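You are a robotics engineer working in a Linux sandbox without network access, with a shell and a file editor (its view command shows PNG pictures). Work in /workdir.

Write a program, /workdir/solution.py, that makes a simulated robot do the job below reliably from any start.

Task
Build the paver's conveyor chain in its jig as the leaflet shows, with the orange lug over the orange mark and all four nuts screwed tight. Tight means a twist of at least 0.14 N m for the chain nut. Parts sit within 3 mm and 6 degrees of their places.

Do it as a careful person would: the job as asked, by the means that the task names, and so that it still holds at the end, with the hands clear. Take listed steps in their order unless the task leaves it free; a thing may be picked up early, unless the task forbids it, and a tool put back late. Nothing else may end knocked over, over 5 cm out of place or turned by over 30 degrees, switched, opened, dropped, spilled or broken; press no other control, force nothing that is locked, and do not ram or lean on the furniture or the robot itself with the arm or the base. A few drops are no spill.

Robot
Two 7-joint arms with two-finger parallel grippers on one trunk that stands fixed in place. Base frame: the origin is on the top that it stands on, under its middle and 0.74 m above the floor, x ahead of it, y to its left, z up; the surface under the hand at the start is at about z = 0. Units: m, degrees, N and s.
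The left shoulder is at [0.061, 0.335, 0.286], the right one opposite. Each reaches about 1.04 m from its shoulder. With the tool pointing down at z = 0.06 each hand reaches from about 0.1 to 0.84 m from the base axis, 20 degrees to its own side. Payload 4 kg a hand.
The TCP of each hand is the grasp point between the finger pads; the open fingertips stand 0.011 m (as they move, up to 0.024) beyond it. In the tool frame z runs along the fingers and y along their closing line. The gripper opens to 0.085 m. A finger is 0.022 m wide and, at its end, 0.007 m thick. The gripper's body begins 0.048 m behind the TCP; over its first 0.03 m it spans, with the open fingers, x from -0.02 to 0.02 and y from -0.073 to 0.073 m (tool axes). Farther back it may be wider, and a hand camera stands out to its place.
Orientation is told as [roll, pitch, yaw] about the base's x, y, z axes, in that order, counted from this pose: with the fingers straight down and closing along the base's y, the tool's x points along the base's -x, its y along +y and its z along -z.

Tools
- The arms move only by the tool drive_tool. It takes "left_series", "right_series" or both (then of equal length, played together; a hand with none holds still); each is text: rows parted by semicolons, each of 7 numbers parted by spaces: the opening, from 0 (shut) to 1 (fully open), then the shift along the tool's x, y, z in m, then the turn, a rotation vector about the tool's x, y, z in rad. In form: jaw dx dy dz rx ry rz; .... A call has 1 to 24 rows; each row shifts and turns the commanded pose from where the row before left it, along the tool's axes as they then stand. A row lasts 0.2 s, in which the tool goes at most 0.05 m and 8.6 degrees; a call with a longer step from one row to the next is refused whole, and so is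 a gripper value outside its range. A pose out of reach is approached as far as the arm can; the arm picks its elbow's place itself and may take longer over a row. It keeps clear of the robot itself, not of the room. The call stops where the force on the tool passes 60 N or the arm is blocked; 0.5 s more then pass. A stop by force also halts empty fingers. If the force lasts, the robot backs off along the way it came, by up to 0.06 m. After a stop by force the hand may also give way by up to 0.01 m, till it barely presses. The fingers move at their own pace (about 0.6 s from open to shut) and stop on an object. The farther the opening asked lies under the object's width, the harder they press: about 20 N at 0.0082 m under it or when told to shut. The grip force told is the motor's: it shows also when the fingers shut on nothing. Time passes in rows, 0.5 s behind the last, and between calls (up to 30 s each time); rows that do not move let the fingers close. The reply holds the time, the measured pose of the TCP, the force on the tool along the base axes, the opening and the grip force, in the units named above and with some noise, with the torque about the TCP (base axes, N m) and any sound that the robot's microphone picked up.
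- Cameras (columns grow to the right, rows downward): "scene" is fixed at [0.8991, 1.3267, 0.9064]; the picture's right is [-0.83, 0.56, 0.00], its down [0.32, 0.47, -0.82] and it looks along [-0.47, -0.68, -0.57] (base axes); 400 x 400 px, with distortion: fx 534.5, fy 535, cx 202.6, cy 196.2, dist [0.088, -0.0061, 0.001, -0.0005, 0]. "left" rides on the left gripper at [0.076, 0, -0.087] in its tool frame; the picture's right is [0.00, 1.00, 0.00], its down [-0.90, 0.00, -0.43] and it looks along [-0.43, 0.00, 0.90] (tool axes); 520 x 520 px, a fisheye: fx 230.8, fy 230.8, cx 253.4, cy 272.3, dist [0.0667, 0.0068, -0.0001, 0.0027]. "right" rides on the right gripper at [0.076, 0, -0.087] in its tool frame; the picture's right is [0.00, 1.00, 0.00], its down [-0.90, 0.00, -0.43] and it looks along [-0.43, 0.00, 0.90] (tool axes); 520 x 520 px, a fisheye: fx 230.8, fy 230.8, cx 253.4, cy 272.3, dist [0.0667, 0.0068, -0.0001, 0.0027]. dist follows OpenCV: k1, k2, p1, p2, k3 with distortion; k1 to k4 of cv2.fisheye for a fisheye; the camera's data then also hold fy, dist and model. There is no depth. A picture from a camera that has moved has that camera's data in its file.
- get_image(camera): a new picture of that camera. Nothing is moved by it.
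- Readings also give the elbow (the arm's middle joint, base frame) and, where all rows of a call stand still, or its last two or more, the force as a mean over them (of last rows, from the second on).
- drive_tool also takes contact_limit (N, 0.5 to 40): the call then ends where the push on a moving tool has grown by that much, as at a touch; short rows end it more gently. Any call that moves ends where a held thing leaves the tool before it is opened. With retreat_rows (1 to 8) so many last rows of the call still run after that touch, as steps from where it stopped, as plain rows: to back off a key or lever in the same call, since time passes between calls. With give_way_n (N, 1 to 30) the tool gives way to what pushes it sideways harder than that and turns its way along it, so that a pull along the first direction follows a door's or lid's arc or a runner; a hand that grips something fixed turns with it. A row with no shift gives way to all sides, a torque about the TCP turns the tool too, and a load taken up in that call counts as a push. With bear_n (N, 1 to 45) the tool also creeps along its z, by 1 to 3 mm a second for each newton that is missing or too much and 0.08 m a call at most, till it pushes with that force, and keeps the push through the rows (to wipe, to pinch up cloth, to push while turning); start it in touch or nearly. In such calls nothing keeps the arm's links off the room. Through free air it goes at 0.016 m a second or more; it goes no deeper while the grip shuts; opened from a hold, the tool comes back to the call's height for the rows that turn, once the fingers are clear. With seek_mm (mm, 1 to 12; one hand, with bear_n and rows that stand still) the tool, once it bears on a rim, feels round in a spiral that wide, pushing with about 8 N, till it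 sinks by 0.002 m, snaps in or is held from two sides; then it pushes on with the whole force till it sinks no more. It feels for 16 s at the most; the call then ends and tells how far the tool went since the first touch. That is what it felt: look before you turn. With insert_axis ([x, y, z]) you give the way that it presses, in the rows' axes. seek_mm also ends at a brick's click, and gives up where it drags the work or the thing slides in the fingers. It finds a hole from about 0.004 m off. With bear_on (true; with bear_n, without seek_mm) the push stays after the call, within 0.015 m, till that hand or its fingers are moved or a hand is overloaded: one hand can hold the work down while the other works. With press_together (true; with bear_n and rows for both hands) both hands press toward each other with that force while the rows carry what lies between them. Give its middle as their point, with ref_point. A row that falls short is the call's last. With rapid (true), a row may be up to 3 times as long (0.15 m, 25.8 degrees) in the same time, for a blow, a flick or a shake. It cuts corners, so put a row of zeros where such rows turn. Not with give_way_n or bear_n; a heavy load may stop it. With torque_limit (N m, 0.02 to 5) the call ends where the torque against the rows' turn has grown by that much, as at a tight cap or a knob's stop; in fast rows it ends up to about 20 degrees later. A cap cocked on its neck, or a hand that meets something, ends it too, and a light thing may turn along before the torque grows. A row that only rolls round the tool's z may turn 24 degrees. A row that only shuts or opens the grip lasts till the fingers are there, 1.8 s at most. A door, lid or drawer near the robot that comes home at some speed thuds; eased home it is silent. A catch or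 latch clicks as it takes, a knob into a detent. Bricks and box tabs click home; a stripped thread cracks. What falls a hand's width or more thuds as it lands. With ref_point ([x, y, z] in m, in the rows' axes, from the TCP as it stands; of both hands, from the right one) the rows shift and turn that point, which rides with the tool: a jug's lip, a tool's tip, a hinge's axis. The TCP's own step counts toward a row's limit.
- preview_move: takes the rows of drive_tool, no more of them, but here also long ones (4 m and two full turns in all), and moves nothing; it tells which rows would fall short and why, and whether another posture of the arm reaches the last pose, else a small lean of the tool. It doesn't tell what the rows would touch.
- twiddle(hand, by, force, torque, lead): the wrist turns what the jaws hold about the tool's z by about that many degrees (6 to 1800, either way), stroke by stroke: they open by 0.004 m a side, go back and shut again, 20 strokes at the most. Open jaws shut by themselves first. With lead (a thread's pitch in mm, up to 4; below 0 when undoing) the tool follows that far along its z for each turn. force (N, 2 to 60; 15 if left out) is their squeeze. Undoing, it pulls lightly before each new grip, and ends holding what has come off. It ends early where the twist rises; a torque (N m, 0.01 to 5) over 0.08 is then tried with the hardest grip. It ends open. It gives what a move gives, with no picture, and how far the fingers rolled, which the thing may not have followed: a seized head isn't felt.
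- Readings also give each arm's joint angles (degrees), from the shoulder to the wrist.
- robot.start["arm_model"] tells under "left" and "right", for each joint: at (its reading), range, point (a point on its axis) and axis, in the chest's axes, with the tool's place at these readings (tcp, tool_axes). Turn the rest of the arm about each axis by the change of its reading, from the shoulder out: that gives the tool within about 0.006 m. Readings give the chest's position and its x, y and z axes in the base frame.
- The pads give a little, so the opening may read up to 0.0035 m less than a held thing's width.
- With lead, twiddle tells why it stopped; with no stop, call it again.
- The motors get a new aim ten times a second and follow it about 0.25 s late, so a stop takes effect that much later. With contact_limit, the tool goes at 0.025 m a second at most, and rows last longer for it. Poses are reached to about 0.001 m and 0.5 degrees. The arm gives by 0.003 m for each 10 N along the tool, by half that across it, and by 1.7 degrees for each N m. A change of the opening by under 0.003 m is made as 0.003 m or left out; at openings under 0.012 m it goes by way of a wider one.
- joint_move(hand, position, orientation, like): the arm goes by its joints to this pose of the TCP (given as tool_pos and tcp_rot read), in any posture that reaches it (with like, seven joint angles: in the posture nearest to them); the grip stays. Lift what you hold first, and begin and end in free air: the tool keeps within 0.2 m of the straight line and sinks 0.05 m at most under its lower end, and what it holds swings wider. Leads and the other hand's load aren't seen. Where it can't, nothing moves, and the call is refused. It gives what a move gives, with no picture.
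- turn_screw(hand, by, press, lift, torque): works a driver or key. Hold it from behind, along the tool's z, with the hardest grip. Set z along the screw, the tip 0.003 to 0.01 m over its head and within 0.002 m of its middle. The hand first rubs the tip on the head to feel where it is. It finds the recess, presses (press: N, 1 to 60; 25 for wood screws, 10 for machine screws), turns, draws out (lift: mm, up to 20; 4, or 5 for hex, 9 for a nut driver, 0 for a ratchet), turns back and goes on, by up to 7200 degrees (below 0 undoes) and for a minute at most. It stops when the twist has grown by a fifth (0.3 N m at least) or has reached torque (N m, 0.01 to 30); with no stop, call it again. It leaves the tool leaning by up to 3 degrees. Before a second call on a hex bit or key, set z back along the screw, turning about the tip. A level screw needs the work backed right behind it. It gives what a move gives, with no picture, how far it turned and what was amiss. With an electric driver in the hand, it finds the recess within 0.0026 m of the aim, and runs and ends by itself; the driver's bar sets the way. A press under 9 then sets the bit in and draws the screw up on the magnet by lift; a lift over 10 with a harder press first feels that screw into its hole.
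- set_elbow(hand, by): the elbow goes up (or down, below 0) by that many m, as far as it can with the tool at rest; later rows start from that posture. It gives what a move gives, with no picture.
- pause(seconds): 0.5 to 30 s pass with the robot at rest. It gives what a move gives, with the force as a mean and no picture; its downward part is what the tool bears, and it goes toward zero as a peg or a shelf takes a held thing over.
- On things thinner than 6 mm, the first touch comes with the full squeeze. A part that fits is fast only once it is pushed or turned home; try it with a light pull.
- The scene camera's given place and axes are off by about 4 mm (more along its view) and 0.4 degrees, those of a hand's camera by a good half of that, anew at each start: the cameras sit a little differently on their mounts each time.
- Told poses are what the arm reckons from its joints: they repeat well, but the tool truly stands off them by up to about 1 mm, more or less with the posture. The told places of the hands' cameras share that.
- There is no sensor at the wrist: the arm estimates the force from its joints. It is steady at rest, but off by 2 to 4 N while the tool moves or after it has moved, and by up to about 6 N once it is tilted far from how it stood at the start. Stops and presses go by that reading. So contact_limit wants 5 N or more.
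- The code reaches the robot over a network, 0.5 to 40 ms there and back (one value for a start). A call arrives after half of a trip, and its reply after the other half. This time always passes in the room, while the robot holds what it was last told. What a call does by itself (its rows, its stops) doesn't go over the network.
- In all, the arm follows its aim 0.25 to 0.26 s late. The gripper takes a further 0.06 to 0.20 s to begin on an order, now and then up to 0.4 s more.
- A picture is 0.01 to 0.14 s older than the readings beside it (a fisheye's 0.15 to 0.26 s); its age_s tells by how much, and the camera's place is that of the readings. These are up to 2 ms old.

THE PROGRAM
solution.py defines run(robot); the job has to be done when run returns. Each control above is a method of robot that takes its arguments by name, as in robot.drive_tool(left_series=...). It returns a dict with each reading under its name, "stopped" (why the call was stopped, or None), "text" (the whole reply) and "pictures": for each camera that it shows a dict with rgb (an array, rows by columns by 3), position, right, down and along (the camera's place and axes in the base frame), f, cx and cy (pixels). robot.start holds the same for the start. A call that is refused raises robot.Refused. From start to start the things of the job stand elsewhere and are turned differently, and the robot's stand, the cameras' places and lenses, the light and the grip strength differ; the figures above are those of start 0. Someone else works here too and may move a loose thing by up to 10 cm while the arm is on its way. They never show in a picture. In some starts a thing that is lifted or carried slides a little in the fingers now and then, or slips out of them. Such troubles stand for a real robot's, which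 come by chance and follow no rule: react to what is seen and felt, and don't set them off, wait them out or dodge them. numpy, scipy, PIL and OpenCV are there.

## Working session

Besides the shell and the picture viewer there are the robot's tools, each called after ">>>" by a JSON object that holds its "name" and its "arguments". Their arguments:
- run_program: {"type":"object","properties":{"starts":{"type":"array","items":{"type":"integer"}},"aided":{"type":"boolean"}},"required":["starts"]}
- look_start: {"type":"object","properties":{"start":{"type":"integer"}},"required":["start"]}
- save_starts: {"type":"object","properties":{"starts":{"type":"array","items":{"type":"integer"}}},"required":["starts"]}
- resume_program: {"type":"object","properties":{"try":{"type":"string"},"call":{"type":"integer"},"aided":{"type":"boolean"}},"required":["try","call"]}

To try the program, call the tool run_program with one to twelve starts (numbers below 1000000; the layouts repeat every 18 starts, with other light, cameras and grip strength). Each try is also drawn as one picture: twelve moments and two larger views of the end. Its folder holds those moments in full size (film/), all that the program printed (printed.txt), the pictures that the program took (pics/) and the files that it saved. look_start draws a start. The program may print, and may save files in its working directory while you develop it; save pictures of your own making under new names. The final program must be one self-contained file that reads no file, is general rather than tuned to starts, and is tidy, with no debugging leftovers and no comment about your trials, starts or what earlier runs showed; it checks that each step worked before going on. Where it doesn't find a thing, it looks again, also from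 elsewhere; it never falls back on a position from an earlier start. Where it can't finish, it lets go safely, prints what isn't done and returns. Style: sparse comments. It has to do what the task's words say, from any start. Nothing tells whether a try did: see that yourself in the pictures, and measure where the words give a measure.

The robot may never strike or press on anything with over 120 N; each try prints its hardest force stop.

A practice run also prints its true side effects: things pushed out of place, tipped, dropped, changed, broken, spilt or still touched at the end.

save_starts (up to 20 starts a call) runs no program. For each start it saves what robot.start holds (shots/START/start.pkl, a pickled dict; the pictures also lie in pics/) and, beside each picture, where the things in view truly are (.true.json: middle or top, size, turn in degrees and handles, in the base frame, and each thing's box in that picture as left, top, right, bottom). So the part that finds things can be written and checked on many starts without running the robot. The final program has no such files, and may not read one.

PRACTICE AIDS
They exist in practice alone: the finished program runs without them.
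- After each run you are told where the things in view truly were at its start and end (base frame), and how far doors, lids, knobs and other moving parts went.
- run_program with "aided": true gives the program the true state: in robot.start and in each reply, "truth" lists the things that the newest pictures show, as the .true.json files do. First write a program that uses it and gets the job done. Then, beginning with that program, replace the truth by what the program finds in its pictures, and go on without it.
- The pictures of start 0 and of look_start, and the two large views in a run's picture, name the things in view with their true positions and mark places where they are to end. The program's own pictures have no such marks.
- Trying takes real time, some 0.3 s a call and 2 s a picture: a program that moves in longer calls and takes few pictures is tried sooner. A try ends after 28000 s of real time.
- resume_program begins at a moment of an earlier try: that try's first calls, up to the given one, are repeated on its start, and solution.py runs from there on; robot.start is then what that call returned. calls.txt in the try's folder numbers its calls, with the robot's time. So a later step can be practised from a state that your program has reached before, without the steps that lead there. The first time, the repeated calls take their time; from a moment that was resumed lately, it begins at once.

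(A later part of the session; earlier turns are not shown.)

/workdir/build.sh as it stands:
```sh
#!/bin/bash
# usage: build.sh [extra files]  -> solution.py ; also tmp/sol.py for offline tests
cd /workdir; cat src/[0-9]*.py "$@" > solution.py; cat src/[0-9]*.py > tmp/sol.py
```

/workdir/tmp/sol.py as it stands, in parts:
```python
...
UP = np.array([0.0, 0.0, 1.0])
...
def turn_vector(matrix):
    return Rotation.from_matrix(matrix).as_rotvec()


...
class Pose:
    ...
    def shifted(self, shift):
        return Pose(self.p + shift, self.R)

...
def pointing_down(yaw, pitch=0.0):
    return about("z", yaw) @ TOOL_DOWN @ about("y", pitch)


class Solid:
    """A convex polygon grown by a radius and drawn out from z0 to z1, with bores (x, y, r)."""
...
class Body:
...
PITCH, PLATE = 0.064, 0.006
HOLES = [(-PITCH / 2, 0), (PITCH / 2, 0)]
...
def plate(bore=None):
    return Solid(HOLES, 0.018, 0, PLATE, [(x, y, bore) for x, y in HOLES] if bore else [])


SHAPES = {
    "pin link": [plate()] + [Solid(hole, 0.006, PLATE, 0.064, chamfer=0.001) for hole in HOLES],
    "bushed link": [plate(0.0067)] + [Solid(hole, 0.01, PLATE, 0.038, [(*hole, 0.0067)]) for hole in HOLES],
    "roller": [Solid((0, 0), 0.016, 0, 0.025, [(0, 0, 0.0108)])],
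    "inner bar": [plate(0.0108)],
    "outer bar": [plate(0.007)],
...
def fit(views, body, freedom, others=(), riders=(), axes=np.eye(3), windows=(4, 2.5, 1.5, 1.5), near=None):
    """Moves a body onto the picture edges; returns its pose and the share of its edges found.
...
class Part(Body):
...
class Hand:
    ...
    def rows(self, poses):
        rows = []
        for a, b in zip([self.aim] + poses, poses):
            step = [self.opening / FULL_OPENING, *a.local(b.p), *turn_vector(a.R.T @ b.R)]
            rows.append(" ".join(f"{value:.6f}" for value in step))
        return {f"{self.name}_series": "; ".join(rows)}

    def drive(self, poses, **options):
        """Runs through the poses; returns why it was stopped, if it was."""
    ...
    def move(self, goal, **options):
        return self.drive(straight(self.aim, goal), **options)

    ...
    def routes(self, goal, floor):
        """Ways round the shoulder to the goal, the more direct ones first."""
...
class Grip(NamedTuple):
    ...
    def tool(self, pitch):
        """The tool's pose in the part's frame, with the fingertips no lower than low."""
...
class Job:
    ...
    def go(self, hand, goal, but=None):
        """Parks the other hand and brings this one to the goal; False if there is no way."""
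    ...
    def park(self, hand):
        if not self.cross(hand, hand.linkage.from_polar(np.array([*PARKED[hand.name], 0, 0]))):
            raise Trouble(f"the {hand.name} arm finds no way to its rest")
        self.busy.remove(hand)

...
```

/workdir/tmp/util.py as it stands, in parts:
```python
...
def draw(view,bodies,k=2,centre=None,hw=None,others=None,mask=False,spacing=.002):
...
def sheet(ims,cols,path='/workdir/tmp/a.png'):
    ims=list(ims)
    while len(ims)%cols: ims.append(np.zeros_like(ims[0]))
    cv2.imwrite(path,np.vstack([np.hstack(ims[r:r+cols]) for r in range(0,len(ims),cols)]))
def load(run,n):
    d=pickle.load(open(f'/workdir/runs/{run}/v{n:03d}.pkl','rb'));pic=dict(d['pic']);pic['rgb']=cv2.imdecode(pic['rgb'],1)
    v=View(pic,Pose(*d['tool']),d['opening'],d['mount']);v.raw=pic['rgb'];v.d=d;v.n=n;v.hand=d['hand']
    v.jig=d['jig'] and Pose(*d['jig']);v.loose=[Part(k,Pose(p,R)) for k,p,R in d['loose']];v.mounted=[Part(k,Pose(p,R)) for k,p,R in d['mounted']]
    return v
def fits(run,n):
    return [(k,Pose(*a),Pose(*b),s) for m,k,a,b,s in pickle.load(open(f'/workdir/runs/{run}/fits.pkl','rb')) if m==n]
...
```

View /workdir/tmp/a.png

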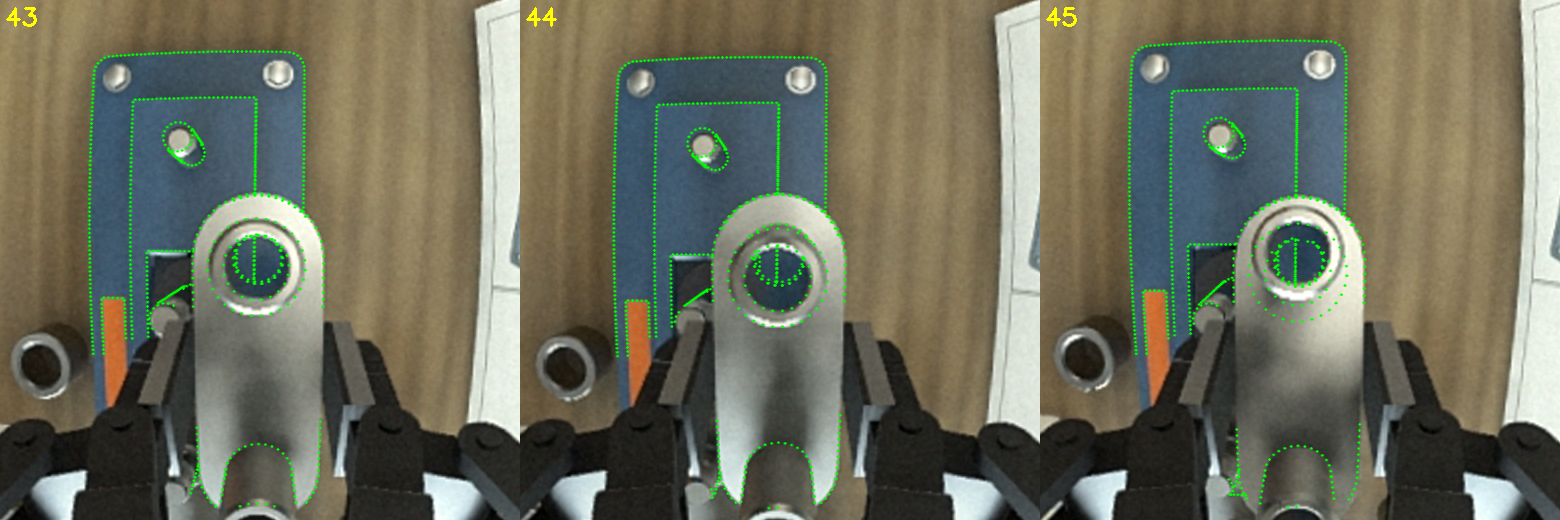

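```bash
cd /workdir && python - <<'P'
import sys;sys.path.insert(0,'tmp')
from util import *
import glob
for d in sorted(glob.glob('runs/012_*'))+['runs/010_start4']:
    run=d.split('/')[-1];F=pickle.load(open(d+'/fits.pkl','rb'));out=[]
    for n,k,a,b,s in F:
        if k!='jig' and a[0][2]>.08:
            T=Pose(*pickle.load(open(f'{d}/v{n:03d}.pkl','rb'))['tool']);H=T.heading
            dp=(b[0]-a[0])@H*1e3;dr=np.degrees(turn_vector(b[1]@a[1].T))@H
            if abs(dp[0])>1.5 or abs(dp[2])>.7 or abs(dr[1])>1.3 or s<.6: out.append(f'   v{n} {k} {dp} {dr} {s:.2f}')
    print(run,sum(k!='jig' and a[0][2]>.08 for n,k,a,b,s in F));print('\n'.join(out)) if run!='012_start25' else 0
P
for s in 24 28; do n=$(grep -n "TROUBLE in mount" runs/012_start$s/dbg.txt | head -1 | cut -d: -f1); sed -n "$((n-9)),$((n+12))p" runs/012_start$s/dbg.txt | grep -v "TROUBLE" | cut -c1-130; echo; done
```

```text
012_start18 10
   v22 pin link [-0.41  1.24 -0.91] [-0.2  -0.26 -0.02] 0.91
   v25 pin link [-0.77  1.24 -1.03] [-0.15 -0.32 -0.24] 0.87
   v37 roller [ 2.26  1.39 -0.25] [-0.07 -0.96 -0.  ] 0.74
   v40 roller [ 2.15  0.88 -0.33] [ 0.   -1.29  0.  ] 0.71
   v46 roller [1.88 0.88 0.06] [-0.03  0.17 -0.  ] 0.77
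012_start20 19
   v20 pin link [ 0.61  0.58 -0.79] [ 0.05 -0.35  0.55] 0.79
   v35 roller [3.2  0.96 0.13] [ 0.04 -0.93 -0.  ] 0.66
   v38 roller [ 2.16  1.44 -0.1 ] [-0.1  -0.77  0.  ] 0.68
   v44 roller [3.16 1.1  0.25] [ 0.05 -0.48  0.  ] 0.77
   v50 roller [ 2.35  1.13 -0.14] [0.03 0.22 0.  ] 0.78
   v53 inner bar [ 2.66  0.93 -0.01] [-0.01  0.22 -0.53] 0.77
   v56 inner bar [2.31 0.88 0.13] [ 0.03  0.08 -0.45] 0.78
   v59 inner bar [ 2.85  0.8  -0.22] [ 0.02 -0.07 -0.14] 0.75
   v62 outer bar [ 2.6   0.88 -0.28] [0.04 0.04 0.11] 0.77
012_start21 4

012_start24 11
   v20 pin link [ 1.92 -0.91 -0.67] [ 0.17 -0.22  0.33] 0.86
   v33 bushed link [ 3.11  0.43 -0.08] [-0.03 -0.03 -0.12] 0.71
   v42 roller [ 0.94  0.51 -0.12] [-0.03 -1.89 -0.  ] 0.68
   v45 roller [ 1.72 -0.23 -0.09] [-0.02 -1.68  0.  ] 0.71
012_start25 9
012_start26 9
   v25 pin link [-0.67  0.36 -0.87] [ 0.11 -0.44 -0.38] 0.84
   v33 bushed link [0.17 1.38 0.71] [-0.28 -2.63  0.08] 0.75
   v39 roller [2.53 1.62 0.25] [-0.03 -0.38 -0.  ] 0.60
   v56 roller [0.44 0.32 0.06] [-0.12 -1.43  0.  ] 0.75
   v59 roller [ 1.12  0.13 -0.36] [-0.05 -1.94  0.  ] 0.66
012_start27 12
   v20 pin link [ 0.4   1.12 -0.78] [ 0.02 -0.24  0.22] 0.75
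   v23 pin link [ 1.21  0.99 -0.94] [-0.08  0.01 -0.31] 0.70
   v35 roller [ 1.62  0.34 -0.19] [-0.02 -1.72  0.  ] 0.79
   v38 roller [ 1.71 -0.21 -0.07] [ 0.01 -0.31 -0.  ] 0.74
   v41 roller [1.6  0.27 0.03] [-0.01 -2.11 -0.  ] 0.74
   v44 roller [ 1.21  0.44 -0.07] [-0.   -1.79 -0.  ] 0.70
   v50 roller [-0.11  1.02 -0.67] [ 0.01  1.11 -0.  ] 0.60
012_start28 16
   v20 pin link [ 0.19  0.46 -0.84] [-0.07 -0.26  0.41] 0.89
   v23 pin link [-0.5   1.03 -0.78] [0.05 0.11 0.15] 0.84
   v35 roller [1.64 1.54 0.03] [-0.01 -0.72 -0.  ] 0.75
   v38 roller [-0.19 -1.04 -0.24] [ 0.02 -1.86  0.  ] 0.71
   v41 roller [ 0.56 -1.04 -0.18] [ 0.06 -2.02  0.  ] 0.68
   v44 roller [ 0.16 -1.21 -0.22] [ 0.05 -1.82 -0.  ] 0.70
   v47 roller [3.1  1.29 0.23] [-0.01 -0.39 -0.  ] 0.70
   v50 roller [ 2.42  0.9  -0.48] [0.03 0.74 0.  ] 0.70
   v54 inner bar [2.38 1.21 0.02] [ 0.03  0.13 -0.03] 0.82
   v57 inner bar [2.48 1.26 0.17] [ 0.01 -0.02 -0.21] 0.80
   v63 outer bar [ 2.27  1.29 -0.13] [ 0.01 -0.2  -0.28] 0.77
012_start29 20
   v20 pin link [ 1.38 -0.56 -0.73] [ 0.09 -0.22  0.12] 0.79
   v23 pin link [ 1.58 -0.47 -0.91] [-0.07 -0.66 -0.05] 0.75
   v44 roller [ 2.1   0.73 -0.25] [-0.01 -1.87 -0.  ] 0.70
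   v50 roller [ 0.96  0.92 -0.16] [ 0.01 -1.8  -0.  ] 0.68
   v76 nut [0.74 0.11 0.06] [ 0.03  0.49 -0.  ] 0.57
   v79 nut [-0.88  0.91 -0.02] [-0.03 -0.2  -0.11] 0.53
012_start32 4
   v20 pin link [ 1.62 -1.19 -0.42] [0.17 0.22 0.43] 0.83
   v23 pin link [ 0.18 -1.27 -1.64] [ 0.09 -0.28  5.54] 0.68
010_start4 20
   v24 pin link [-0.18  0.19 -0.72] [-0.02 -0.69  0.1 ] 0.82
   v39 roller [ 2.33  1.52 -0.13] [-0.06 -0.62  0.  ] 0.79
   v42 roller [ 0.01 -0.79 -0.08] [-0.01 -1.86 -0.  ] 0.63
   v51 roller [ 0.16 -1.27 -0.19] [ 0.05 -1.37 -0.  ] 0.66
   v54 inner bar [1.63 1.19 0.13] [ 0.    0.12 -0.23] 0.82
   v57 inner bar [ 1.78  0.69 -0.3 ] [0.02 0.12 0.07] 0.82
   v63 outer bar [ 2.02  0.92 -0.1 ] [-0.   -0.32 -0.15] 0.71
  97.6      fit pin link [573.35 550.29   0.  ] [ 0.02 -0.39 -0.  ] [ 0.   -0.    0.46] 0.85
 102.4     drive 6 z 42.0 miss [ 0.23  0.43 -1.58] [0.   0.36 0.32] F [0.5 1.2 1.1] w 85.1 
 104.5     jaws 0 w 75.6 33.5 F [-0.4  0.3 -0.5]
 106.4     drive 3 z 132.0 miss [ 0.07  0.5  -1.08] [ 0.03  0.14 -0.01] F [ 1.3  1.1 -2.3] w 75.6 
 109.8   look 20 left [344.9 272.8 129.1] w 75.6
 109.8      fit pin link [344.46 272.84  88.7 ] [ 0.9   1.92 -0.66] [0.22 0.17 0.33] 0.86
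 109.8      fit jig [351.36 217.03  -0.  ] [-0.22 -0.43  0.08] [0.   0.   0.05] 0.73
 111.0     drive 2 z 130.3 miss [ 0.43  0.54 -1.36] [-0.11  0.13  0.  ] F [-0.7  1.2 -3. ] w 75.6 
 115.6     drive 8 z 51.1 miss [0.53 0.04 3.95] [ 0.04 -0.01 -0.1 ] F [-0.5  0.9 -2.4] w 75.6 stopped in row 8 (left hand): the fo
 116.5     drive 2 z 130.6 miss [-0.1  0.7  0.8] [0. 0. 0.] F [-0.5  0.5 -3.3] w 75.6 
 117.5     drive 2 z 131.1 miss [-0.05 -0.43 -0.27] [-0.04 -0.22 -0.05] F [ 0.6  1.4 -2. ] w 75.6 
 118.2   look 21 left [344.8 270.5 130.5] w 75.6
 118.2      fit pin link [343.9  272.6   89.43] [ 0.15  0.01 -0.08] [-0.15  0.01  0.02] 0.86
 118.2      fit jig [351.52 216.57   0.08] [-0.16  0.09  0.04] [ 0.    0.   -0.06] 0.86
 120.0     drive 2 z 131.0 miss [-0.6   0.73  0.72] [-0.08  0.04  0.03] F [-0.3  0.7 -3.1] w 75.6 
 124.6     drive 8 z 51.3 miss [-0.3   0.13 -0.06] [-0.08  0.04  0.03] F [ 0.9  1.  -1.1] w 75.6 
 125.7     jaws 0.085 w 85.1 0.1 F [0.4 0.6 1.2]
 127.4     drive 2 z 100.5 miss [ 0.26  0.21 -0.94] [-0.06  0.03  0.02] F [ 0.3  1.1 -1.4] w 85.1 
 128.2   look 22 left [397.7 259.7  99.7] w 85.1
 128.2      fit jig [351.34 216.52   0.11] [-0.05 -0.04 -0.23] [0.   0.   0.08] 0.78
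 128.2      fit pin link [396.57 261.74   9.88] [-0.14 -0.28 -0.34] [0.26 0.03 0.6 ] 0.78

 371.6     drive 3 z 120.8 miss [ 0.28 -0.07  1.21] [-0.1   0.17 -0.15] F [-0.8  1.8  0.8] w 31.6 
 375.6   look 50 left [190.5 109.2 121.1] w 31.6
 375.6      fit roller [186.34 113.3   90.29] [ 2.42  0.89 -0.48] [0.03 0.74 0.  ] 0.70
 375.6      fit jig [351.17 214.6    0.14] [ 0.64 -0.76 -0.14] [0.   0.   0.07] 0.78
 375.6      fit pin link [307.56 169.39  10.  ] [0.07 0.02 0.  ] [0.   0.   0.05] 0.74
 375.6      fit bushed link [262.59 124.35  16.  ] [-0.22 -0.04  0.  ] [-0.  0. -0.] 0.75
 375.6      fit roller [286.08 147.8   22.  ] [ 0.03  0.16 -0.  ] [-0.  0.  0.] 0.83
 376.7     drive 2 z 120.7 miss [0.39 0.65 0.06] [-0.19 -0.14 -0.1 ] F [-1.2 -0.3  0.9] w 31.6 
 379.8     drive 9 z 53.2 miss [ 0.29 -0.05 30.43] [-0.11  0.06 -0.15] F [-0.8  0.4  1.3] w 31.6 stopped in row 7 (left hand): the
 380.5     drive 1 z 120.9 miss [0.1  0.3  1.48] [-0.07 -0.07  0.  ] F [-1.6 -0.8  0.5] w 31.6 
 381.6     drive 2 z 121.2 miss [-0.3  -0.31  0.23] [ 0.  -0.2  0.3] F [-0.8  0.2  0. ] w 31.6 
 382.3   look 51 left [192.5 107.2 121.1] w 31.6
 382.3      fit roller [185.75 112.68  89.91] [-0.34 -0.36 -0.56] [ 0.04 -0.12  0.  ] 0.63
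 382.3      fit jig [352.16 214.52   0.  ] [-0.76  0.59 -0.92] [ 0. -0.  0.] 0.79
 382.3      fit pin link [306.65 169.33   9.08] [0.08 0.03 0.  ] [0.   0.   0.01] 0.71
 382.3      fit bushed link [261.77 124.4   15.08] [-0.12 -0.04  0.  ] [-0.    0.   -0.04] 0.74
 382.3      fit roller [285.22 147.54  21.08] [ 0.06  0.17 -0.  ] [-0.  0.  0.] 0.81
 383.4     drive 2 z 121.2 miss [ 0.81 -0.43 -0.05] [ 0.13 -0.01 -0.  ] F [-1.5  0.5  0.3] w 31.6 
 387.6     drive 9 z 52.8 miss [-0.89  0.77  0.47] [ 0.19 -0.07  0.05] F [-1.8  3.1  5. ] w 31.6 
 388.9     jaws 0.046 w 46.0 0.1 F [-1.1  0.5  2.3]
 389.8     drive 2 z 113.2 miss [-0.02 -0.08  0.03] [-0.12 -0.21 -0.01] F [-0.4  0.6  1.4] w 46.0 
```

```bash
cd /workdir && cat > dev/x2.py <<'P'
def run(robot):
    job=Job(robot);_JOB[0]=job;R,L=job.hands
    def prev(h,goal,tag):
        route=next(h.routes(goal,max(goal.p[2],.3)))
        every=-(-len(route)//24)
        t=robot.preview_move(**h.rows(route[::-every][::-1]))['text'];print(tag,len(route),t[:420].replace('\n',' | '))
    job.park(L)
    prev(R,Pose((0.0,0.0,.12),pointing_down(90)),'into post')
    prev(R,Pose((0.06,0.33,.15),pointing_down(60)),'into left base')
    for yaw in (60,130,-47): prev(R,Pose((0.02,0.13,.11),pointing_down(yaw)),f'lug {yaw}')
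    for h,P in ((R,(.44,.31,.16)),(L,(.44,.31,.16))):
        job.go(h,Pose(P,pointing_down(45)))
        for mode in (0,1):
            E=[]
            for k in range(6):
                side=Pose(np.array(P)+(.04*np.cos(k*2),.04*np.sin(k*2),0),h.aim.R);h.move(side)
                g=Pose(P,pointing_down(45));h.move(g)
                h.drive([g.shifted(-.025*UP),g.shifted(-.027*UP)],contact_limit=12);e=[h.pose.p-g.p]
                fix=-e[0]*(1,1,0)*mode
                h.drive([g.shifted(fix-z*UP) for z in(.028,)],contact_limit=12);e.append(h.pose.p-g.p)
                h.drive([g.shifted(fix-z*UP) for z in(.0297,.0314)],contact_limit=12);e.append(h.pose.p-g.p)
                h.drive([g.shifted(fix-z*UP) for z in(.05,)],contact_limit=12);e.append(h.pose.p-g.p)
                E.append(np.array(e)[:,:2].ravel()*1e3)
            print(h.name,mode);print(np.array(E).round(1))
P
./build.sh dev/dbg.py dev/x2.py
```

```text
(no output)
```

>>> {"name": "run_program", "arguments": {"starts": [25]}}

```text
start 25: the program crashed; ended at 8 s after 10 calls; force stops 0; side effects: none; picture: runs/013_start25/film.png
truly, at the start (base frame, m): pin link middle [0.364, 0.583, 0.032], turned 71.0 degrees; pin link middle [0.616, 0.519, 0.032], turned -33.0 degrees; bushed link middle [0.252, 0.401, 0.019], turned 117.0 degrees; inner side bar middle [0.246, 0.301, 0.016], turned -46.0 degrees; bushed link middle [0.379, 0.437, 0.019], turned -41.0 degrees; inner side bar middle [0.185, 0.241, 0.016], turned -45.0 degrees; bushed link middle [0.569, 0.372, 0.019], turned -53.0 degrees; inner side bar middle [0.138, 0.194, 0.016], turned -45.0 degrees; chain roller middle [0.344, 0.311, 0.013], turned -80.0 degrees; chain roller middle [0.028, -0.084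, 0.013], turned 53.0 degrees; chain roller middle [0.318, 0.071, 0.013], turned -16.0 degrees; chain roller middle [0.314, -0.114, 0.013], turned 12.0 degrees; chain roller middle [0.243, -0.02, 0.013], turned -127.0 degrees; chain roller middle [0.389, 0.127, 0.013], turned -93.0 degrees; outer side bar middle [0.091, 0.148, 0.016], turned -45.0 degrees; slat lug bar middle [0.037, 0.093, 0.016], turned -45.0 degrees
truly, at the end (base frame, m): pin link middle [0.364, 0.583, 0.032], turned 71.0 degrees; pin link middle [0.616, 0.519, 0.032], turned -33.0 degrees; bushed link middle [0.252, 0.401, 0.019], turned 117.0 degrees; inner side bar middle [0.246, 0.301, 0.016], turned -46.0 degrees; bushed link middle [0.379, 0.437, 0.019], turned -41.0 degrees; inner side bar middle [0.185, 0.241, 0.016], turned -45.0 degrees; bushed link middle [0.569, 0.372, 0.019], turned -53.0 degrees; inner side bar middle [0.138, 0.194, 0.016], turned -45.0 degrees; chain roller middle [0.344, 0.311, 0.013], turned -80.0 degrees; chain roller middle [0.028, -0.084, 0.013], turned 53.0 degrees; chain roller middle [0.318, 0.071, 0.013], turned -16.0 degrees; chain roller middle [0.314, -0.114, 0.013], turned 12.0 degrees; chain roller middle [0.243, -0.02, 0.013], turned -127.0 degrees; chain roller middle [0.389, 0.127, 0.013], turned -93.0 degrees; outer side bar middle [0.091, 0.148, 0.016], turned -45.0 degrees; slat lug bar middle [0.037, 0.093, 0.016], turned -45.0 degrees
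into post 15 right hand would fall short: row 11, 12, 13, 14, 15 (row 11: the arm would meet the robot's body; short by 0.031 m and 8.0 degrees; no clear posture reaches the last pose from here)
into left base 16 right hand would fall short: row 10, 11, 12, 13, 14, 15, 16 (row 10: the arm would meet the other arm; short by 0.035 m and 4.0 degrees; no clear posture reaches the last pose from here)
lug 60 14 every row is in reach
lug 130 34 every row is in reach
lug -47 14 every row is in reach
Traceback (most recent call last):
  File "solution.py", line 1492, in run
    h.drive([g.shifted(-.025*UP),g.shifted(-.027*UP)],contact_limit=12);e=[h.pose.p-g.p]
    ~~~~~~~^^^^^^^^^^^^^^^^^^^^^^^^^^^^^^^^^^^^^^^^^^^^^^^^^^^^^^^^^^^^
  File "solution.py", line 1401, in g
    try: r=f(self,*a,**k)
           ~^^^^^^^^^^^^^
  File "solution.py", line 837, in drive
    reply = self.robot.drive_tool(**self.rows(batch), **options)
Refused: row 1 steps farther than a row can; nothing moved
```

```bash
cd /workdir/tmp && python - <<'P'
from util import *
ims=[]
for run,n in (('012_start28',41),('012_start28',50),('012_start27',41)):
    v=load(run,n);k,a,b,s=fits(run,n)[0]
    H=v.tool.heading
    p0,s0=fit([v],Part(k,Pose(b.p*(1,1,0)+a.p*(0,0,1),a.R)),(0.003,0.001,0.0003,0,0,0),axes=H,windows=(4,2,1.5,1.5))
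    print(run,n,s,s0,(p0.p-b.p)@H*1e3)
    ims.append(draw(v,[Part(k,p0)],5,p0((0,0,.012)),52,spacing=.003))
for run,n in (('012_start28',40),('012_start28',42),('012_start27',42)):
    v=load(run,n);k,a,b,s=[f for f in fits(run,n) if f[0]=='roller'][0 if n==40 else -1]
    ims.append(draw(v,[Part(k,b)],7,b((0,0,.012)),260/7,spacing=.003))
sheet([cv2.resize(i,(520,520)) for i in ims],3)
P
```

```text
012_start28 41 0.6788579821586609 0.6089285016059875 [-1.03 -0.7   0.23]
012_start28 50 0.7042585015296936 0.7013165354728699 [-0.13  0.03  0.39]
012_start27 41 0.7401046752929688 0.5978041291236877 [ 0.12 -0.2  -0.04]
```

View /workdir/tmp/a.png

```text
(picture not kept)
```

```bash
cd /workdir/tmp && cat > t9.py <<'P'
from util import *
import glob,sol
data={}
for d in sorted(glob.glob('/workdir/runs/012_*'))+['/workdir/runs/010_start4']:
    run=d.split('/')[-1]
    if run=='012_start25':continue
    for n,k,a,b,s in pickle.load(open(d+'/fits.pkl','rb')):
        if k!='jig' and a[0][2]>.08 and len(data.setdefault(k,[]))<26: data[k].append((load(run,n),Pose(*a),Pose(*b)))
def test(kind,solids):
    R=[]
    for v,a,b in data[kind]:
        H=v.tool.heading;st=Pose(b.p*(1,1,0)+a.p*(0,0,1),a.R)
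        p,s=fit([v],Body(solids,st),(0.003,0.001,0.002,0.005,0.03,0 if kind=='roller' else .02),axes=H,windows=(4,2,1.5,1.5))
        p0,s0=fit([v],Body(solids,st),(0.003,0.001,0.0003,0,0,0 if kind=='roller' else .02),axes=H,windows=(4,2,1.5,1.5))
        R.append([*((p.p-p0.p)@H*1e3),(np.degrees(turn_vector(p.R@a.R.T))@H)[1],s,s0])
    R=np.array(R);return R.mean(0),R.std(0)[:4]
for c in (0,.001,.0015,.002):
    for rb in (.0108,.0105): print('roller',c,rb,*test('roller',[Solid((0,0),.016,0,.025,[(0,0,rb)],chamfer=c)]))
for c in (0,.001,.0015):
    print('bushed',c,*test('bushed link',[plate(.0067)]+[Solid(h,.01,PLATE,.038,[(*h,.0067)],chamfer=c) for h in HOLES]))
for c in (0,.001,.002):
    s=SHAPES['nut'][0];print('nut',c,*test('nut',[Solid(s.corners,0,0,.011,s.bores,chamfer=c)]))
for k in ('inner bar','outer bar','lug bar','pin link'): print(k,*test(k,SHAPES[k]))
P
python t9.py
```

```text
roller 0 0.0108 [ 0.48  0.03 -0.46 -0.94  0.75  0.69] [0.59 0.19 0.87 0.82]
roller 0 0.0105 [ 0.93 -0.08 -0.9  -1.58  0.76  0.63] [0.71 0.24 0.9  0.78]
roller 0.001 0.0108 [-1.15  0.11  1.28  0.42  0.84  0.77] [0.58 0.14 0.61 0.66]
roller 0.001 0.0105 [-1.39  0.18  1.83  0.    0.86  0.73] [0.53 0.16 0.61 0.8 ]
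roller 0.0015 0.0108 [-1.32  0.03  1.74  0.33  0.82  0.69] [0.58 0.16 0.42 0.9 ]
roller 0.0015 0.0105 [-1.63  0.11  2.42  0.16  0.84  0.64] [0.72 0.41 0.89 1.12]
roller 0.002 0.0108 [-1.26 -0.02  1.95  0.75  0.8   0.62] [0.58 0.22 0.43 0.92]
roller 0.002 0.0105 [-1.46 -0.02  2.64  0.59  0.83  0.6 ] [0.63 0.39 0.79 1.14]
bushed 0 [ 0.17  0.   -0.01 -0.93  0.77  0.7 ] [0.12 0.02 0.32 0.52]
bushed 0.001 [-0.13 -0.01  0.26  0.01  0.72  0.71] [0.14 0.02 0.33 0.47]
bushed 0.0015 [-0.19 -0.01  0.25  0.09  0.72  0.69] [0.29 0.03 0.4  0.86]
nut 0 [ 0.53 -0.01 -0.45 -0.72  0.75  0.69] [0.56 0.12 0.49 1.  ]
nut 0.001 [-0.56  0.03  0.77  0.03  0.85  0.83] [0.29 0.07 0.39 0.84]
nut 0.002 [-0.34  0.05  0.5   0.19  0.78  0.74] [0.41 0.03 0.51 1.09]
inner bar [-0.09  0.    0.08  0.14  0.8   0.8 ] [0.17 0.01 0.16 0.16]
outer bar [ 0.19 -0.01 -0.18 -0.08  0.75  0.77] [0.12 0.03 0.05 0.27]
lug bar [-0.06  0.01  0.2   0.21  0.68  0.69] [0.12 0.02 0.13 0.33]
pin link [ 0.73 -0.14 -1.29 -0.44  0.8   0.78] [0.47 0.16 0.81 0.55]
```

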